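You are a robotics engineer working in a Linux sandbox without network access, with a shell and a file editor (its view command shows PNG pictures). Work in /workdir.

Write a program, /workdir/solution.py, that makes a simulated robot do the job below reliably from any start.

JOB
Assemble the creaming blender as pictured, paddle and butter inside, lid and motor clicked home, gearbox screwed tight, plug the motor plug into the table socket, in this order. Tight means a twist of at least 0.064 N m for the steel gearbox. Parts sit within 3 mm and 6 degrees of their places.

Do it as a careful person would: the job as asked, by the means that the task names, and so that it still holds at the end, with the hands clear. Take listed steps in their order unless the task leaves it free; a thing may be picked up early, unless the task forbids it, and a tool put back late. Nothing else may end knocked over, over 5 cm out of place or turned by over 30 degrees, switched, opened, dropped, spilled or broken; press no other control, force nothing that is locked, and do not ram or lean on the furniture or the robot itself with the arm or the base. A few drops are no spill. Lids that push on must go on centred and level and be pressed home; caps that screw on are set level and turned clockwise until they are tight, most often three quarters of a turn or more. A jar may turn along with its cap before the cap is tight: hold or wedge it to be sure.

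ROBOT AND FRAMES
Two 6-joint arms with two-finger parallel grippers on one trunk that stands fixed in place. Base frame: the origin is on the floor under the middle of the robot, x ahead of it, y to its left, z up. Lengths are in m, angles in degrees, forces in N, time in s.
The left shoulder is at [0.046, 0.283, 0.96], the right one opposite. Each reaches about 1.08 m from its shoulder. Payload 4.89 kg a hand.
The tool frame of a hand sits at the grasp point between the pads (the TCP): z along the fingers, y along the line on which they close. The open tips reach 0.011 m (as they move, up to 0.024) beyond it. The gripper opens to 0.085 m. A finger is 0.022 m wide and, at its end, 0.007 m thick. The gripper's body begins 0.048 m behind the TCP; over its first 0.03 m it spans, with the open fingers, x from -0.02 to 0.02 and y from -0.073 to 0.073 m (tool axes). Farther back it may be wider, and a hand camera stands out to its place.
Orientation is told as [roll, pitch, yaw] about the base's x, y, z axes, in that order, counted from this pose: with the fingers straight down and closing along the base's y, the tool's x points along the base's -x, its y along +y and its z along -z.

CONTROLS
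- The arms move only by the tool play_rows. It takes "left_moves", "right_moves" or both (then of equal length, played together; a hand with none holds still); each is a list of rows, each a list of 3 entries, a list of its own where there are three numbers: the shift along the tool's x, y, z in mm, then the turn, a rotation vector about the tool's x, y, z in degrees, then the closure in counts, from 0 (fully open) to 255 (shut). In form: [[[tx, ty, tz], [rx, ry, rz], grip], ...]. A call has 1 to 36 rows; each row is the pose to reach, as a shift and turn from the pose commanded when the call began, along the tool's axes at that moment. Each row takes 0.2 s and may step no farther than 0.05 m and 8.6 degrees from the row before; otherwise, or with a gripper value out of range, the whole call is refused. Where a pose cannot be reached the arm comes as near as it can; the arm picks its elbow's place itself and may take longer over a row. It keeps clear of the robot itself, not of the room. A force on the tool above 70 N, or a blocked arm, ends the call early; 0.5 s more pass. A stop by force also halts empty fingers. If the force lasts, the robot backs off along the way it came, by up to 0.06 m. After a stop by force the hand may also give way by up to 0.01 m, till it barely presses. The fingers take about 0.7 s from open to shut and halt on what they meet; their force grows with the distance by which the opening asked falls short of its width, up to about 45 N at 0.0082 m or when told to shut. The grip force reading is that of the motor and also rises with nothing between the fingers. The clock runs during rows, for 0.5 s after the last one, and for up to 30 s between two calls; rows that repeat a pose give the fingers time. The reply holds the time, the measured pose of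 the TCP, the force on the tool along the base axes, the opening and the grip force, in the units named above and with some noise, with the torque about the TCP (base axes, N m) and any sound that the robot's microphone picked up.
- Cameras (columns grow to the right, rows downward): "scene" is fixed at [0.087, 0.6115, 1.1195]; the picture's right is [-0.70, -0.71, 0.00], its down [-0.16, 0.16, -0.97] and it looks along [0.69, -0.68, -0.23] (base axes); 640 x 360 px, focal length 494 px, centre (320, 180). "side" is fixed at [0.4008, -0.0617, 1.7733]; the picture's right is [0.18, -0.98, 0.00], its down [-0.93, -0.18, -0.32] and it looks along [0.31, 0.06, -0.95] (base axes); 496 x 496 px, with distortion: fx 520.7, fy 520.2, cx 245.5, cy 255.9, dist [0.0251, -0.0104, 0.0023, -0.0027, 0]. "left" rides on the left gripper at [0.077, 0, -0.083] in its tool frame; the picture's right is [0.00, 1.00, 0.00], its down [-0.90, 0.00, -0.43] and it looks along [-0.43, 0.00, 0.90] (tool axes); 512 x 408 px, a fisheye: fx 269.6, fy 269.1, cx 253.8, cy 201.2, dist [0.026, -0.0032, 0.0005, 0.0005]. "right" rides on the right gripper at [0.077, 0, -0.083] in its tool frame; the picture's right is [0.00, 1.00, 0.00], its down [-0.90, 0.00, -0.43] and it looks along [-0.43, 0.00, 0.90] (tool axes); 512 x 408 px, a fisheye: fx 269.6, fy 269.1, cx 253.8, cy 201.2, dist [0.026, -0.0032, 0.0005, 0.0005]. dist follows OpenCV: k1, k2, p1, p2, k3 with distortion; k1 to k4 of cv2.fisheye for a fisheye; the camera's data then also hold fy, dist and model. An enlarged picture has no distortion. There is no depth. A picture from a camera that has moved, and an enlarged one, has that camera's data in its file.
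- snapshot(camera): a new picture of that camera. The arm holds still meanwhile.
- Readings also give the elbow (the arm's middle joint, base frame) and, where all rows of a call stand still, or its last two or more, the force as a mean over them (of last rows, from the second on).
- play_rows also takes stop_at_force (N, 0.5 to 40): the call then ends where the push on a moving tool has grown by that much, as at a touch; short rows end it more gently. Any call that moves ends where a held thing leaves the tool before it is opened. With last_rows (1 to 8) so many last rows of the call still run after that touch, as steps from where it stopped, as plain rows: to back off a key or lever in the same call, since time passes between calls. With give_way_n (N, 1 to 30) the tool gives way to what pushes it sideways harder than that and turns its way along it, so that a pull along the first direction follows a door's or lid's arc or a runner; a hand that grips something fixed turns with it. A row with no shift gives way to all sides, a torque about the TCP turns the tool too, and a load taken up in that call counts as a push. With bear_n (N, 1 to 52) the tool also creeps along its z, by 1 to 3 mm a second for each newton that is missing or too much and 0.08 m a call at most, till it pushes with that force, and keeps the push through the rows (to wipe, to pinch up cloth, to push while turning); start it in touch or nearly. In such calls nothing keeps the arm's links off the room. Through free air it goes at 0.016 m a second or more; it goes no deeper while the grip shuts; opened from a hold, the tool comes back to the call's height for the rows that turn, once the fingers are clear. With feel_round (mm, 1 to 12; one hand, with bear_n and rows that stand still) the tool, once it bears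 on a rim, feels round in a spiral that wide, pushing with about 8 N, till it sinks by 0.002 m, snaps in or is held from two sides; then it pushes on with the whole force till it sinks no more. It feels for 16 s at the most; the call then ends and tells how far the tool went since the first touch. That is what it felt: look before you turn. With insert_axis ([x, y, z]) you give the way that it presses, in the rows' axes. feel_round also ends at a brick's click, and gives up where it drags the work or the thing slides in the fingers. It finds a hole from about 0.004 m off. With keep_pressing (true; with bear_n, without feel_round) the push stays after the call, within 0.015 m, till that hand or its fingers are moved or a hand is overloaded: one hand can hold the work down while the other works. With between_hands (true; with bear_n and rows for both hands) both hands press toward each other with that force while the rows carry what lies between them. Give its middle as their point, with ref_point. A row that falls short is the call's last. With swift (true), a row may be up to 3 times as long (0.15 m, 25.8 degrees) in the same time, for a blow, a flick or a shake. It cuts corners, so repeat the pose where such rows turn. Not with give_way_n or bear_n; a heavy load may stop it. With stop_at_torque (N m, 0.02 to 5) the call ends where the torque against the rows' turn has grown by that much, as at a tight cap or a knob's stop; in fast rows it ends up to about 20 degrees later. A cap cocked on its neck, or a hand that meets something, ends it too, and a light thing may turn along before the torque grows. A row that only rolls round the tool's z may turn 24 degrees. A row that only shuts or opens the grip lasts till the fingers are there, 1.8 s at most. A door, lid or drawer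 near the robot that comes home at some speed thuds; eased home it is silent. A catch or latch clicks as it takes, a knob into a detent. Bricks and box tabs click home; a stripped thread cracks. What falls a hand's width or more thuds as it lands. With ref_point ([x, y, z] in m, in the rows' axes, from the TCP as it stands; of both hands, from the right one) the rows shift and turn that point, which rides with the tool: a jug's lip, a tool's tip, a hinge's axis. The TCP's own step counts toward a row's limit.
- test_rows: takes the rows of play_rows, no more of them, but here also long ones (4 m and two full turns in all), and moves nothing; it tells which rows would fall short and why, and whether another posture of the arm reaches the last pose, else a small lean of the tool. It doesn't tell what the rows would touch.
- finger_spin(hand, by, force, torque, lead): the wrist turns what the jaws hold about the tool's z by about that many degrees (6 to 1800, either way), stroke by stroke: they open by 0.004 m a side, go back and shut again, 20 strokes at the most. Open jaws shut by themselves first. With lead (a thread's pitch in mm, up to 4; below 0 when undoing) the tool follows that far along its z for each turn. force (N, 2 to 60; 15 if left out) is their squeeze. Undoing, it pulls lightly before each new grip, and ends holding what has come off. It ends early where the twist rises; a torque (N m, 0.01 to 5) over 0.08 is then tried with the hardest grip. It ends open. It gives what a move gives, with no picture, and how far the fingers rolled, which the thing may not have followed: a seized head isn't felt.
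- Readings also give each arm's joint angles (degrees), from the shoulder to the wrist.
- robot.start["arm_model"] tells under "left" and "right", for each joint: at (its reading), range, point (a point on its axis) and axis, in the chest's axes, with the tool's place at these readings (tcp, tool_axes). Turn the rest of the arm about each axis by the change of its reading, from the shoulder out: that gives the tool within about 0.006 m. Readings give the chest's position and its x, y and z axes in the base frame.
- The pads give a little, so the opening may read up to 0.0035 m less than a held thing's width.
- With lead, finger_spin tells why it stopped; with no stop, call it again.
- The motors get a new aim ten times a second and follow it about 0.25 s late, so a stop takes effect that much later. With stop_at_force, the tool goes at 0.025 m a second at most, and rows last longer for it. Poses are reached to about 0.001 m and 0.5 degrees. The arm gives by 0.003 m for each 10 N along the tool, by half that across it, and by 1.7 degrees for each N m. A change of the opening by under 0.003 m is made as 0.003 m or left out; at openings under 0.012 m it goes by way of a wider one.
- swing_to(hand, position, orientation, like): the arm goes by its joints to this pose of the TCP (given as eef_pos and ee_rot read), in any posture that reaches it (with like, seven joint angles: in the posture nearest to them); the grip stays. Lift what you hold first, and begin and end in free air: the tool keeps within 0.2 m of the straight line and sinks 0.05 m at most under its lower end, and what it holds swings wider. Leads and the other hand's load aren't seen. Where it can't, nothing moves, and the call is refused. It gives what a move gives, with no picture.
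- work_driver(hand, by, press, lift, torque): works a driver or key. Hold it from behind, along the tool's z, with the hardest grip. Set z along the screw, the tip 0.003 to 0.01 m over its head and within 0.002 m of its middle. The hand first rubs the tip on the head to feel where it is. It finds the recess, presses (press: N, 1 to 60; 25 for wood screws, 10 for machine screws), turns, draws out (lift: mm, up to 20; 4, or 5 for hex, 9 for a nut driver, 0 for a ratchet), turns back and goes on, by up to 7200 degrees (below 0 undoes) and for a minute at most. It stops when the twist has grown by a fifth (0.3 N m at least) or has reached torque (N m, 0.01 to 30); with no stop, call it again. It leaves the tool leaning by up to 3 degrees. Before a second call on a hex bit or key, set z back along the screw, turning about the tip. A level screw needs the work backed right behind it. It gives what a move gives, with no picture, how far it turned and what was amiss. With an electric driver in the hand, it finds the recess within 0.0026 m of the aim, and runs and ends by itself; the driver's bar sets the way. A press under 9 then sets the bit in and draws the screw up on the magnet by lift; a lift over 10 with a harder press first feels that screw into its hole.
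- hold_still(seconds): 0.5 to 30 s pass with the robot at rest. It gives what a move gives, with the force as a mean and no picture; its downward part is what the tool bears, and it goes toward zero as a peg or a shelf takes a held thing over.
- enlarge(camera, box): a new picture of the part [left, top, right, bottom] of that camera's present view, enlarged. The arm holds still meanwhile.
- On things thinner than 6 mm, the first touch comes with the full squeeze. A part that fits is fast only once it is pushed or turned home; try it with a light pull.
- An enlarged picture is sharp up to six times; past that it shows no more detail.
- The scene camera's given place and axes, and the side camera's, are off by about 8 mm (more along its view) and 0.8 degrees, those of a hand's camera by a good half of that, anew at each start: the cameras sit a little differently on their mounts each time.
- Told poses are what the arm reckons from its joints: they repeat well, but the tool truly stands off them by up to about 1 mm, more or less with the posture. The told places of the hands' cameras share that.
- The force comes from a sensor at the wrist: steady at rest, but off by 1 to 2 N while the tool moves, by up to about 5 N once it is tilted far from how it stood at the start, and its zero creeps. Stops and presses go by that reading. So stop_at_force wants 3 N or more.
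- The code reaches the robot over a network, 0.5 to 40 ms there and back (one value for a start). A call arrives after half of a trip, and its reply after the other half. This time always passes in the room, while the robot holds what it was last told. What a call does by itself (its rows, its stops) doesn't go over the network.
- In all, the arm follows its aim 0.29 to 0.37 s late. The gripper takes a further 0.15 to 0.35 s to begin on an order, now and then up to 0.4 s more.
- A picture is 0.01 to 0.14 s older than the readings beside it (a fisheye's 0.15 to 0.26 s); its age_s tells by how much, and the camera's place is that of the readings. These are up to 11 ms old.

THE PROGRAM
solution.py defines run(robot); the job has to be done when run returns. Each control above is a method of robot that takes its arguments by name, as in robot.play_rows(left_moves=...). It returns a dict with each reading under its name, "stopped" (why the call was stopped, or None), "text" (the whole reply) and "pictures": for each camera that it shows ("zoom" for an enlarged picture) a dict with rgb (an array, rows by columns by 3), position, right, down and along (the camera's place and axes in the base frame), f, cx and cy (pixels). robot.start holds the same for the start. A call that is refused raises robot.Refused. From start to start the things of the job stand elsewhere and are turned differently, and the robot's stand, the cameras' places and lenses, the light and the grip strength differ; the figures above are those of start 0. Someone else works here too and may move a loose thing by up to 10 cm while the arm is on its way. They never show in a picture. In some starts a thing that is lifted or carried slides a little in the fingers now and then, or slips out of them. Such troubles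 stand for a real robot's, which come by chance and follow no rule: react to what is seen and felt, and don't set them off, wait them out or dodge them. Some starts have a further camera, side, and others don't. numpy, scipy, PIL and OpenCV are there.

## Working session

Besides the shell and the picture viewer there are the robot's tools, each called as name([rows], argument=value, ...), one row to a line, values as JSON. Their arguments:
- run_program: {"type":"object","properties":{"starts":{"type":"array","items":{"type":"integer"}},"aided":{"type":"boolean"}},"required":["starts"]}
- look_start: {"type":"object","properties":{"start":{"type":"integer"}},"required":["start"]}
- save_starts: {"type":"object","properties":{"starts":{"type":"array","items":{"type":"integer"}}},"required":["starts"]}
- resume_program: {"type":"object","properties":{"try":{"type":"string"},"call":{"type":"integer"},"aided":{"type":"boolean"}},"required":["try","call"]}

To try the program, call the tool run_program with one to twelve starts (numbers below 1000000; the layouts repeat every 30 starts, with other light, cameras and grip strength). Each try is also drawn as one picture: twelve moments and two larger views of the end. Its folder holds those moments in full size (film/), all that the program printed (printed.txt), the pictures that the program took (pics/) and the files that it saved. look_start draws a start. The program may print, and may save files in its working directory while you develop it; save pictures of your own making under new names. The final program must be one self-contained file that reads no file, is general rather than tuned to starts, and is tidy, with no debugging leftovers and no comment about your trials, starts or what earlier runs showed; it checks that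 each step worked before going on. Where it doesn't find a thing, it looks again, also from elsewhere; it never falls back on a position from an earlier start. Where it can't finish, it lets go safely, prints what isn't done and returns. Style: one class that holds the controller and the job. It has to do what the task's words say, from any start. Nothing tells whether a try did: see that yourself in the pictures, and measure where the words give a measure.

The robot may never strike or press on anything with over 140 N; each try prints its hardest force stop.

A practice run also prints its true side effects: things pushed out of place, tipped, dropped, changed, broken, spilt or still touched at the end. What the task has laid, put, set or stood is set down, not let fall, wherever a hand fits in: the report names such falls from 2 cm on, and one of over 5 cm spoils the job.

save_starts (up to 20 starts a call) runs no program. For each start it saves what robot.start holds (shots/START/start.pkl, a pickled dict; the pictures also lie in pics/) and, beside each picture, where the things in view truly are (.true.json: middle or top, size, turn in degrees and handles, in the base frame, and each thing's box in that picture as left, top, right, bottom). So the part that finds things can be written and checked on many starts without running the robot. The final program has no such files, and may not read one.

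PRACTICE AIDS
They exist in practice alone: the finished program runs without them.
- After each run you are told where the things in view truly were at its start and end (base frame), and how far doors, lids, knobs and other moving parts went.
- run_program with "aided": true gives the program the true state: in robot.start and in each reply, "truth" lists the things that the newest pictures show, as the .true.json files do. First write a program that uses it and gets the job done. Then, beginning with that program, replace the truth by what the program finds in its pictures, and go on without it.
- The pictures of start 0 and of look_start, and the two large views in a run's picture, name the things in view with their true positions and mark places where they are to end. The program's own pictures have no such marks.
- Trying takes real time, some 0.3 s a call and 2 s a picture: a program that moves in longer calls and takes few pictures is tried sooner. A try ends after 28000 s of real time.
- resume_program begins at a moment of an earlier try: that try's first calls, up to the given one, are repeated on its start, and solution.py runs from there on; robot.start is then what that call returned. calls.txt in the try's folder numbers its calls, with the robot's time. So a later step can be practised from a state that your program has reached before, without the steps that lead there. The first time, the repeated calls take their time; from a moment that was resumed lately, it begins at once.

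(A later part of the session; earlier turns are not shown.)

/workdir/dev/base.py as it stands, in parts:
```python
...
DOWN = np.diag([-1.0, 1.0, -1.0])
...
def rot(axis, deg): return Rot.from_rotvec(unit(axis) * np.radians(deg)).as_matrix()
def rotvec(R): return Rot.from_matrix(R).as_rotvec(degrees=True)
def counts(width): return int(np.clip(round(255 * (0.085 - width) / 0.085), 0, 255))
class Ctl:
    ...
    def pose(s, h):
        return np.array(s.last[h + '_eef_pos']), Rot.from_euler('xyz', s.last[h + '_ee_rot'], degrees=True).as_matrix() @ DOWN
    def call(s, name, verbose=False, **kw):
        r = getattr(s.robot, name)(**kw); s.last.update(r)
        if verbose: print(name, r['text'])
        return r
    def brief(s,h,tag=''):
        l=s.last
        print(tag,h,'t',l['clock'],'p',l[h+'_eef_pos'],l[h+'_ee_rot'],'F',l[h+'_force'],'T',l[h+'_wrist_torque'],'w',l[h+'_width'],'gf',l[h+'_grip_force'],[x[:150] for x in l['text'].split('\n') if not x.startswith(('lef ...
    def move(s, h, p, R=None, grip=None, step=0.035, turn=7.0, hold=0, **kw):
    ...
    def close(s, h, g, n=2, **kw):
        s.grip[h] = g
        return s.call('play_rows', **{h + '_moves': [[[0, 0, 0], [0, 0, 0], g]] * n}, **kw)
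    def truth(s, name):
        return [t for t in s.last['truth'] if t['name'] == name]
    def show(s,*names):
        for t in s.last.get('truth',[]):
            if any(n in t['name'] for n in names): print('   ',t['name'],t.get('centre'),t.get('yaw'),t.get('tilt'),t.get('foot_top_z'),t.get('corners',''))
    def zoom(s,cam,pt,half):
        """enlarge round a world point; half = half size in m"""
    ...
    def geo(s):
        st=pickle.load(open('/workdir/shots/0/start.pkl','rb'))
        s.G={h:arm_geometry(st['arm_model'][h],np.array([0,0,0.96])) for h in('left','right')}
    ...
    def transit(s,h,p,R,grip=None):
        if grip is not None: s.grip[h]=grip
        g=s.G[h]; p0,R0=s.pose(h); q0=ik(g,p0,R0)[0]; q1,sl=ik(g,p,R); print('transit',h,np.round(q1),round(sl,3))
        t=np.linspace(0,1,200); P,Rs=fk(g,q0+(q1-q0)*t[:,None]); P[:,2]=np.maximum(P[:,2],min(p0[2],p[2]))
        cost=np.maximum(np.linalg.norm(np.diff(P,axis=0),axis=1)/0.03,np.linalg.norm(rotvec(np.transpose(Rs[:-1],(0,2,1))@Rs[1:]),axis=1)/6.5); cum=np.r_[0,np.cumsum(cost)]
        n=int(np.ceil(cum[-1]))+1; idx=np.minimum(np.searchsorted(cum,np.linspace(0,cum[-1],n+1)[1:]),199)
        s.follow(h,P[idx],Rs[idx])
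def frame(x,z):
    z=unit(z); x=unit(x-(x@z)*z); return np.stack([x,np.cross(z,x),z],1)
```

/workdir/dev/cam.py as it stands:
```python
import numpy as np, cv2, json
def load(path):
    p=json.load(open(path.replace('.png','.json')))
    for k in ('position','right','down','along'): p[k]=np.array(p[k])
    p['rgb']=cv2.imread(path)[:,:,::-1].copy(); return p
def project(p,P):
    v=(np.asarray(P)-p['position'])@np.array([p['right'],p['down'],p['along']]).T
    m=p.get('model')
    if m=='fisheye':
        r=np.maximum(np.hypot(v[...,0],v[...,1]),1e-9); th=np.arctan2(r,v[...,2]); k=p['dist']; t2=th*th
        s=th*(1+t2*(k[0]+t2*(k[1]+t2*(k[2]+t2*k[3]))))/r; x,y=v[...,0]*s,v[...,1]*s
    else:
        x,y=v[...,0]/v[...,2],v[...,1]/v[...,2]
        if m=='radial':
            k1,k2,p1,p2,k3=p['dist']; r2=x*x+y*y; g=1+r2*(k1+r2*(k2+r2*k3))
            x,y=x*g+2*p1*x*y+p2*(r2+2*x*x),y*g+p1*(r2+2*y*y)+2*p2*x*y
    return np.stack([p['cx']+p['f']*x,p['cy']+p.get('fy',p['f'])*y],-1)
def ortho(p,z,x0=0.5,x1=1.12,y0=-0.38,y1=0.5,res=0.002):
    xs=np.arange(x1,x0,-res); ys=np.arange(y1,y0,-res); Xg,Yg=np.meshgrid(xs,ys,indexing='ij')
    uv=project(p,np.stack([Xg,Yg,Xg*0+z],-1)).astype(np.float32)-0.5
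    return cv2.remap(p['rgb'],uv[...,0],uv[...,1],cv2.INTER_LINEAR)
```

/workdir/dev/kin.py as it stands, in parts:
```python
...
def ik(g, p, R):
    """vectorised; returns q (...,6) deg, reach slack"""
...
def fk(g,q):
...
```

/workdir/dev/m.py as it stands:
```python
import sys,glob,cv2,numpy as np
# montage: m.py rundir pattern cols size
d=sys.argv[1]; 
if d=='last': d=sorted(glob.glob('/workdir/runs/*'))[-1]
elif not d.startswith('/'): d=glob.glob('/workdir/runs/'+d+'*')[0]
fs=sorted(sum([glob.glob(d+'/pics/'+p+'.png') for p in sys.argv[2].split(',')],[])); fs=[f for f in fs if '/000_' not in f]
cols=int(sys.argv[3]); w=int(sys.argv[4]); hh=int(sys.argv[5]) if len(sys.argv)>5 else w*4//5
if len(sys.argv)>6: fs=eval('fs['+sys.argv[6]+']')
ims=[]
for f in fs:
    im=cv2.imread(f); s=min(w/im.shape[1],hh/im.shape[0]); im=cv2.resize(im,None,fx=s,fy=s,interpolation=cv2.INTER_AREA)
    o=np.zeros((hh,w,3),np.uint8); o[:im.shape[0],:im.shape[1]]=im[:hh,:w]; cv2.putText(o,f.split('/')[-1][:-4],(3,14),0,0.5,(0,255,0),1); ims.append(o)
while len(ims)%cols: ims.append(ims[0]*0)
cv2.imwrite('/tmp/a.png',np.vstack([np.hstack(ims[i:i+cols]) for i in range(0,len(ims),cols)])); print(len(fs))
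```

View /tmp/a.png

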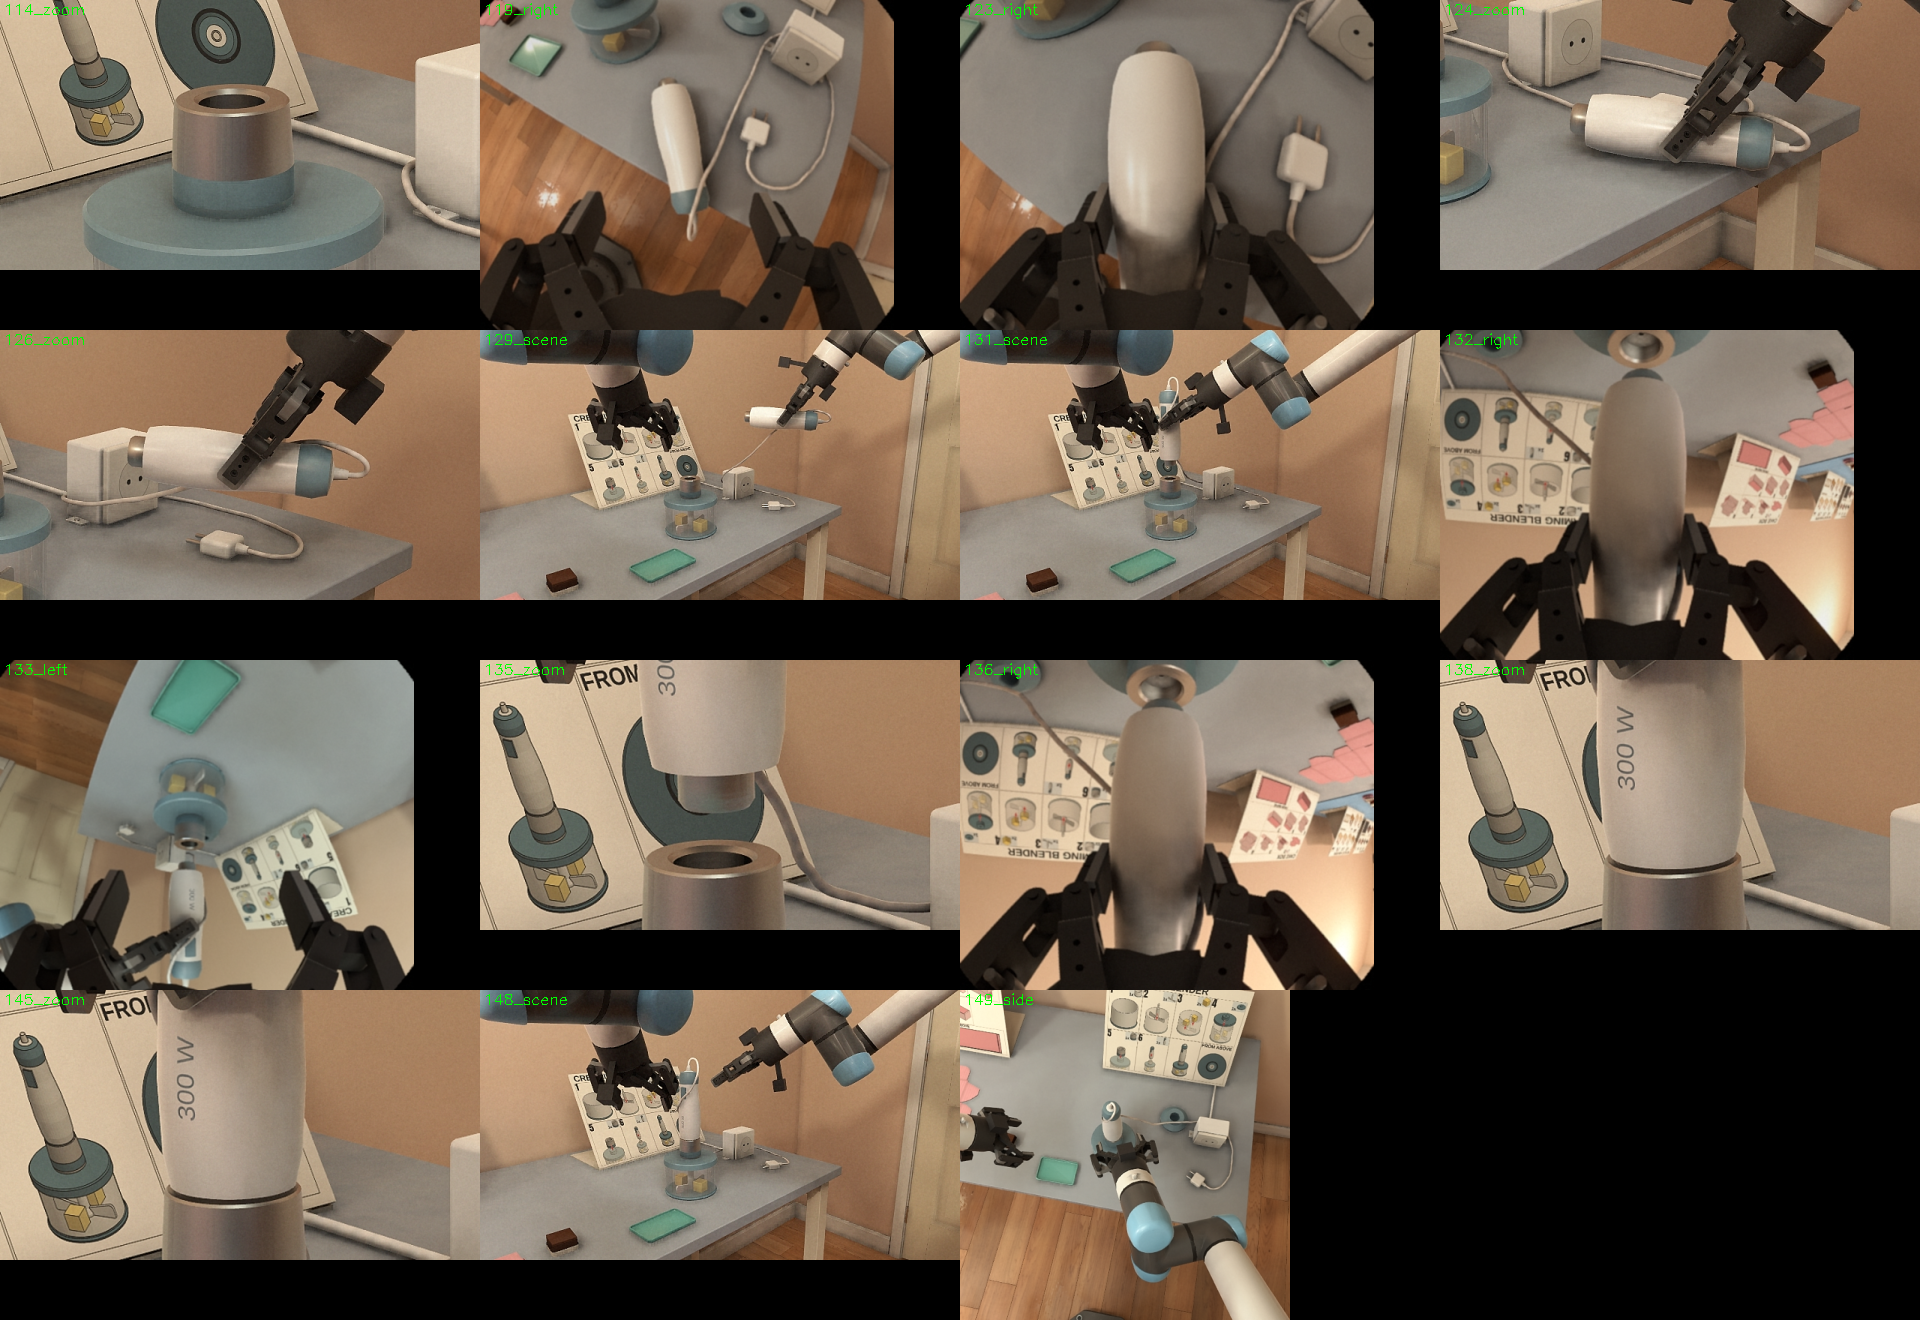

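```bash
cd /workdir; tail -8 runs/008_start0/calls.txt | tr '\n' ';'; cat > dev/e6.py <<'E'
def run(robot):
    c=Ctl(robot); c.geo(); c.cams=pickle.load(open('/workdir/shots/0/start.pkl','rb'))['pictures']; h='right'
    c.call('hold_still',seconds=0.5); c.grip[h]=counts(0.035); c.grip['left']=0
    tub=np.array([0.766,0.040,0.78])
    for f in (8,14,20,26,32):
        p,R=c.pose(h); c.close(h,c.grip[h],n=6,bear_n=f,insert_axis=(R.T@-Z).tolist()); c.brief(h,f'press {f}')
        if 'heard' in c.last['text']: break
    c.zoom('scene',[tub[0],tub[1],0.9],0.05); c.show('blender motor','gear')
    c.close(h,0); p,R=c.pose(h); c.move(h,p-R[:,2]*0.1); c.call('snapshot',camera='side'); c.show('motor','gear')
    c.transit('left',[0.55,0.35,1.05],DOWN)
    t=c.truth('motor plug')[0]; a=rot(Z,t['yaw']+90)@X; b=np.array(t['centre'])-a*0.0095
    al=np.radians(15); R=frame(-a,-Z*np.cos(al)+a*np.sin(al)); z=R[:,2]
    g=b-z*0.0175-a*0.001+Z*0.001
    c.transit(h,g+Z*0.2,R,counts(0.06)); c.move(h,g-z*0.05,R); c.call('snapshot',camera=h); c.move(h,g,R,hold=1); c.brief(h)
    c.close(h,counts(0.02)); c.brief(h,'grip'); c.zoom('scene',b,0.06)
    R2=frame(-X,-Z*np.cos(al)+X*np.sin(al)); off=R.T@(b+a*0.036-g)
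    hole=np.array([0.835,-0.245,0.784])
    c.move(h,g+Z*0.035,R); c.move(h,hole-X*0.02-R2@off,R2,hold=1); c.brief(h); c.call('snapshot',camera=h); c.zoom(h,hole,0.04); c.zoom('scene',hole,0.06); c.show('plug')
    pc=np.array(c.truth('motor plug')[0]['centre']); p=c.pose(h)[0]
    c.move(h,p+hole-X*(0.0265+0.004)-pc,R2,hold=1); c.zoom(h,hole,0.04); c.show('plug'); c.brief(h)
    p=c.pose(h)[0]; c.move(h,p+X*0.03,step=0.003,stop_at_force=4); c.brief(h,'touch'); c.zoom(h,hole,0.04); c.show('plug')
    for f in (8,14,20,26,32):
        p,R=c.pose(h); c.close(h,c.grip[h],n=8,bear_n=f,insert_axis=(R.T@X).tolist()); c.brief(h,f'press {f}')
    c.zoom(h,hole,0.04); c.zoom('scene',hole,0.06); c.show('plug')
    c.close(h,counts(0.06)); p,R=c.pose(h); c.move(h,p-R[:,2]*0.1); c.zoom('scene',hole,0.06); c.show('plug')
    # gripper outline
    c.move(h,[0.6,-0.2,1.1]); c.transit('left',[0.62,0.1,1.0],rot(Z,45)@DOWN); c.brief('left'); c.zoom('scene',[0.62,0.1,1.08],0.11)
    print('\n'*1500)
E
cat dev/kin.py dev/base.py dev/e6.py > solution.py
```

```text
115 185.6 s play_rows;116 186.8 s play_rows;117 188.1 s play_rows;118 188.2 s enlarge;119 189.9 s play_rows;120 191.2 s play_rows;121 191.2 s snapshot;122 191.3 s snapshot;
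```

resume_program(try="008_start0", call=118, aided=true)

```text
start 0: the program ran to its end; ended at 241 s after 39 calls; force stops 0; side effects: none; picture: runs/009_start0/film.png
truly, at the start (base frame, m): round creaming tub middle [0.766, 0.04, 0.782], turned -86.0 degrees; creaming paddle middle [0.78, 0.215, 0.786], turned -49.0 degrees; butter cube middle [0.664, 0.228, 0.757], turned -84.0 degrees; butter cube middle [0.665, 0.174, 0.757], turned -93.0 degrees; creaming tub lid middle [0.936, 0.209, 0.757], turned -83.0 degrees; steel gearbox middle [0.907, 0.041, 0.763], turned 100.0 degrees; blender motor middle [0.627, -0.147, 0.765], turned -62.0 degrees; motor plug middle [0.711, -0.225, 0.749], turned -82.0 degrees; table socket middle [0.846, -0.245, 0.784], turned -90.0 degrees; motor cord middle [0.742, -0.247, 0.751]; butter plate middle [0.664, 0.201, 0.744], turned -89.0 degrees; brownie middle [0.73, 0.38, 0.752], turned -96.0 degrees
truly, at the end (base frame, m): round creaming tub middle [0.765, 0.041, 0.782], turned -119.0 degrees; creaming paddle middle [0.765, 0.041, 0.792], turned -82.0 degrees; butter cube middle [0.796, 0.044, 0.759], turned -174.0 degrees; butter cube middle [0.734, 0.036, 0.759], turned -168.0 degrees; creaming tub lid middle [0.765, 0.041, 0.832], turned -116.0 degrees; steel gearbox middle [0.765, 0.041, 0.852], turned -109.0 degrees; blender motor middle [0.794, 0.225, 0.766], turned -70.0 degrees; motor plug middle [0.827, -0.245, 0.784], turned -90.0 degrees; table socket middle [0.846, -0.245, 0.784], turned -90.0 degrees; butter plate middle [0.664, 0.201, 0.744], turned -89.0 degrees; brownie middle [0.73, 0.38, 0.752], turned -96.0 degrees; motor cord middle [0.852, -0.094, 0.752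]; motor holder middle [0.91, -0.13, 0.75], turned -90.0 degrees
truly, parts that move: pink cake box right inner wall turns from 90 (shut) to 0 (open) degrees: 0 at the start, 0 to 0 on the way, 0 at the end; pink cake box right wall top turns from 90 (shut) to 0 (open) degrees: -0 at the start, -0 to -0 on the way, -0 at the end; pink cake box right outer wall turns from 90 (shut) to 0 (open) degrees: -0 at the start, -0 to -0 on the way, -0 at the end; pink cake box right front ear turns from 90 (shut) to 0 (open) degrees: -0 at the start, -0 to -0 on the way, -0 at the end; pink cake box right back ear turns from 90 (shut) to 0 (open) degrees: 0 at the start, 0 to 0 on the way, 0 at the end
784] -90.0 90 [0.775, 0.793] 
press 8 right t 222.2 p [0.8013, -0.2451, 0.8021] [0.0, -14.8, -0.3] F [-3.1, 0.5, -0.7] T [-0.12, 0.28, -0.03] w 0.0358 gf 44.6 []
press 14 right t 224.5 p [0.8062, -0.2451, 0.8024] [-0.1, -14.5, -0.3] F [-12.6, -0.4, 2.0] T [-0.18, 0.31, -0.06] w 0.0358 gf 45.4 []
press 20 right t 226.8 p [0.8073, -0.2453, 0.8026] [-0.1, -14.2, -0.2] F [-19.8, 0.6, 3.3] T [-0.15, 0.42, 0.0] w 0.0358 gf 44.9 []
press 26 right t 229.2 p [0.8117, -0.2451, 0.8024] [0.0, -14.2, -0.2] F [-25.1, 0.5, 5.3] T [-0.15, 0.32, -0.06] w 0.0358 gf 45.2 ['heard: snap']
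press 32 right t 231.5 p [0.8121, -0.245, 0.8022] [-0.1, -13.9, -0.2] F [-31.5, -2.2, 5.5] T [-0.11, 0.4, -0.01] w 0.0358 gf 45.0 []
    motor plug [0.827, -0.245, 0.784] -90.0 90 [0.775, 0.793] 
    motor plug [0.827, -0.245, 0.784] -90.0 90 [0.775, 0.793] 
transit left [ 18.  21.  85. 107.  90.  63.] 0.216
 left t 240.5 p [0.62, 0.0998, 1.0] [0.3, -0.2, 45.0] F [-0.3, 1.3, 0.7] T [-0.18, -0.04, 0.0] w 0.0851 gf 0.0 []
```

```bash
cd /workdir; d=$(ls -d runs/* | tail -1); echo $d; cut -c1-200 $d/printed.txt | grep -v '^$'; python3 dev/m.py last '*zoom,*right' 4 480 330 1:
```

```text
runs/009_start0
press 8 right t 190.5 p [0.7599, 0.038, 0.9772] [-0.7, -55.1, 25.4] F [2.6, 2.4, 3.8] T [-0.42, 0.23, -0.1] w 0.0512 gf 44.7 []
press 14 right t 192.4 p [0.7598, 0.038, 0.9771] [-0.8, -55.3, 25.5] F [2.7, 2.5, 9.1] T [-0.44, 0.25, -0.07] w 0.0512 gf 45.0 []
press 20 right t 194.3 p [0.7599, 0.0383, 0.9769] [-1.0, -55.8, 25.7] F [4.0, 3.1, 15.4] T [-0.47, 0.17, -0.06] w 0.0512 gf 45.6 []
press 26 right t 196.2 p [0.7595, 0.0379, 0.9767] [-1.1, -56.3, 25.8] F [5.9, 4.6, 20.2] T [-0.39, -0.02, -0.07] w 0.0512 gf 45.1 []
press 32 right t 198.2 p [0.7597, 0.0378, 0.9763] [-1.5, -56.8, 26.1] F [6.4, 4.6, 27.9] T [-0.52, -0.11, -0.08] w 0.0512 gf 44.5 []
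    steel gearbox [0.765, 0.041, 0.852] -109.0 0 [0.829, 0.875] 
    blender motor [0.766, 0.041, 0.968] -167.0 4 [0.872, 1.065] 
    steel gearbox [0.765, 0.041, 0.852] -109.0 0 [0.829, 0.875] 
    blender motor [0.794, 0.225, 0.766] -70.0 92 [0.731, 0.801] 
    motor plug [0.721, -0.222, 0.749] -27.0 90 [0.74, 0.758] 
    motor cord [0.846, -0.096, 0.748] None None None [[0.883, 0.258, 0.762], [0.702, -0.293, 0.744], [0.854, -0.319, 0.744], [0.902, 0.261, 0.753]]
    motor holder [0.91, -0.13, 0.75] -90.0 0 [0.74, 0.76] 
transit left [ -8.  -1. 104. 104.  90.  -8.] 0.315
transit right [ -0.  23.  91. 121.  77. -63.] 0.244
 right t 211.2 p [0.7138, -0.2358, 0.7666] [-0.1, -15.2, 63.0] F [0.6, -0.1, 1.1] T [-0.04, 0.1, 0.04] w 0.0605 gf 0.0 []
grip right t 212.9 p [0.7138, -0.2358, 0.7667] [-0.2, -15.2, 63.0] F [0.6, 0.1, 1.4] T [-0.06, 0.08, 0.04] w 0.0358 gf 45.0 []
 right t 216.8 p [0.7742, -0.2453, 0.8016] [0.1, -15.0, 0.2] F [1.2, 1.0, 0.9] T [-0.13, 0.21, -0.01] w 0.0358 gf 44.6 []
    motor plug [0.79, -0.245, 0.784] -89.0 90 [0.775, 0.793] 
    motor plug [0.804, -0.245, 0.784] -90.0 90 [0.775, 0.793] 
 right t 218.1 p [0.7884, -0.2455, 0.8016] [0.1, -14.9, -0.3] F [1.4, 0.5, 0.5] T [-0.08, 0.24, 0.01] w 0.0358 gf 44.6 []
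touch right t 219.9 p [0.7978, -0.2454, 0.8019] [0.0, -15.0, -0.2] F [1.1, 1.3, 0.2] T [-0.17, 0.22, -0.02] w 0.0358 gf 44.7 ["stopped in row 6 (right hand): the force on the tool changed by as much a
    motor plug [0.814, -0.245, 0.784] -90.0 90 [0.775, 0.793] 
press 8 right t 222.2 p [0.8013, -0.2451, 0.8021] [0.0, -14.8, -0.3] F [-3.1, 0.5, -0.7] T [-0.12, 0.28, -0.03] w 0.0358 gf 44.6 []
press 14 right t 224.5 p [0.8062, -0.2451, 0.8024] [-0.1, -14.5, -0.3] F [-12.6, -0.4, 2.0] T [-0.18, 0.31, -0.06] w 0.0358 gf 45.4 []
press 20 right t 226.8 p [0.8073, -0.2453, 0.8026] [-0.1, -14.2, -0.2] F [-19.8, 0.6, 3.3] T [-0.15, 0.42, 0.0] w 0.0358 gf 44.9 []
press 26 right t 229.2 p [0.8117, -0.2451, 0.8024] [0.0, -14.2, -0.2] F [-25.1, 0.5, 5.3] T [-0.15, 0.32, -0.06] w 0.0358 gf 45.2 ['heard: snap']
press 32 right t 231.5 p [0.8121, -0.245, 0.8022] [-0.1, -13.9, -0.2] F [-31.5, -2.2, 5.5] T [-0.11, 0.4, -0.01] w 0.0358 gf 45.0 []
    motor plug [0.827, -0.245, 0.784] -90.0 90 [0.775, 0.793] 
    motor plug [0.827, -0.245, 0.784] -90.0 90 [0.775, 0.793] 
transit left [ 18.  21.  85. 107.  90.  63.] 0.216
 left t 240.5 p [0.62, 0.0998, 1.0] [0.3, -0.2, 45.0] F [-0.3, 1.3, 0.7] T [-0.18, -0.04, 0.0] w 0.0851 gf 0.0 []
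12
```

View /tmp/a.png

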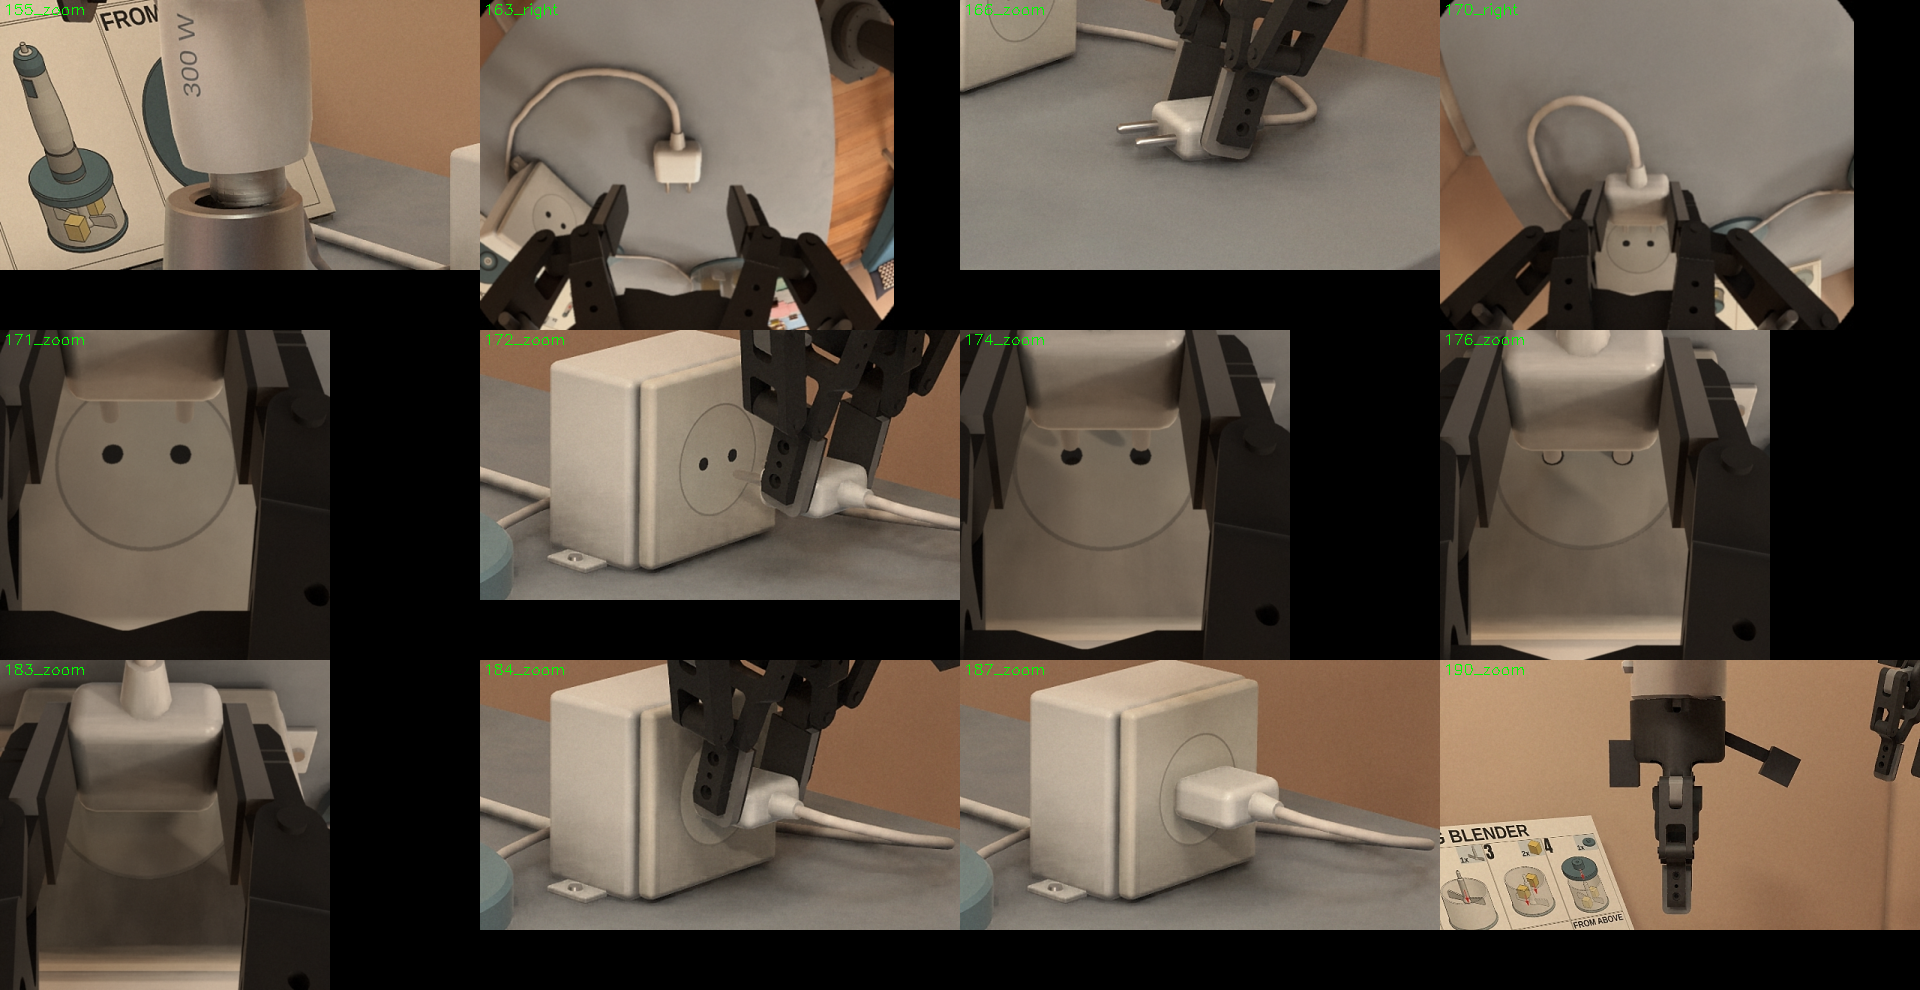

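```bash
cd /workdir
cat > dev/e7.py <<'E'
def both(c,goals):
    paths={}
    for h,(p,R) in goals.items():
        g=c.G[h]; p0,R0=c.pose(h); paths[h]=(ik(g,p0,R0)[0],ik(g,p,R)[0])
    n=1
    for h,(q0,q1) in paths.items():
        P,Rs=fk(c.G[h],q0+(q1-q0)*np.linspace(0,1,50)[:,None])
        n=max(n,int(np.ceil(49*np.max(np.maximum(np.linalg.norm(np.diff(P,axis=0),axis=1)/0.035,np.linalg.norm(rotvec(np.transpose(Rs[:-1],(0,2,1))@Rs[1:]),axis=1)/7.8)))))
    t=np.r_[np.linspace(0,1,n+1)[1:],1,1]
    for i in range(0,len(t),34):
        kw={}
        for h,(q0,q1) in paths.items():
            P,Rs=fk(c.G[h],q0+(q1-q0)*t[i:i+34,None]); p0,R0=c.pose(h)
            kw[h+'_moves']=[[(R0.T@(p-p0)*1000).tolist(),rotvec(R0.T@R).tolist(),0] for p,R in zip(P,Rs)]
        r=c.call('play_rows',**kw)
        if r['stopped']: print(r['stopped'])
def run(robot):
    c=Ctl(robot); c.geo(); c.cams=robot.start['pictures']
    data={'start':robot.start,'survey':[],'close':[]}
    def keep(h,pic): 
        pic=dict(pic); pic['hand']=h; pic['pose']=c.pose(h); return pic
    for x,y,z,yaw,tilt in [(0.70,0.2,1.04,0,25),(0.68,0.27,1.06,0,0),(0.78,0.17,1.06,65,0),(0.80,0.24,1.06,-60,20),(0.82,0.2,1.06,-100,-10),(0.86,0.22,1.05,-160,0)]:
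        both(c,{h:(np.array([x,s*y,z]),rot(Z,s*yaw)@rot(Y,-tilt)@DOWN) for h,s in(('left',1),('right',-1))})
        for h in('left','right'): data['survey'].append(keep(h,c.call('snapshot',camera=h)['pictures'][h]))
    park={h:(np.array([0.55,s*0.35,1.08]),DOWN) for h,s in(('left',1),('right',-1))}
    both(c,park)
    things=[t for t in robot.start['truth'] if t['name'] in('round creaming tub','creaming paddle','butter cube','creaming tub lid','steel gearbox','blender motor','motor plug','table socket')]
    things=[t for i,t in enumerate(things) if i==0 or things[i-1]['name']!=t['name']]
    things.sort(key=lambda t:-t['centre'][1]); prev=None
    for t in things:
        p=np.array(t['centre']); h='left' if p[1]>0 and 'plug' not in t['name'] else 'right'
        if prev and prev!=h: both(c,park)
        prev=h; d=p-c.G[h]['base']; az=np.degrees(np.arctan2(d[1],d[0])); top=min(t['foot_top_z'][1],0.93)
        if 'socket' in t['name']: az=t['yaw']+90; p=p-rot(Z,az)@X*0.05
        for tilt in ([15] if 'socket' in t['name'] else range(0,60,5)):
            R=rot(Z,az)@rot(Y,-tilt)@DOWN; q=np.array([p[0],p[1],top])-R[:,2]*(0.14 if 'motor' in t['name'] and 'plug' not in t['name'] or 'tub' in t['name'] else 0.09)
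            if ik(c.G[h],q,R)[1]>0.03: break
        p0,R0=c.pose(h)
        if p0[2]<1.0: c.move(h,[p0[0]-0.02,p0[1],1.02])
        both(c,{h:(np.array([q[0]-0.02,q[1],max(q[2],1.02)]),R)}); c.move(h,q,R,hold=2)
        a=keep(h,c.call('snapshot',camera=h)['pictures'][h]); z=c.zoom(h,t['centre'],max(t['size'])*0.62+0.008)
        data['close'].append((t,a,keep(h,z) if z else None))
        if t is things[-1] or True:
            p0,R0=c.pose(h)
            if p0[2]<1.0: c.move(h,[p0[0]-0.02,p0[1],1.02])
    pickle.dump(data,open('data.pkl','wb'))
E
cat dev/kin.py dev/base.py dev/e7.py > solution.py
```

```text
(no output)
```

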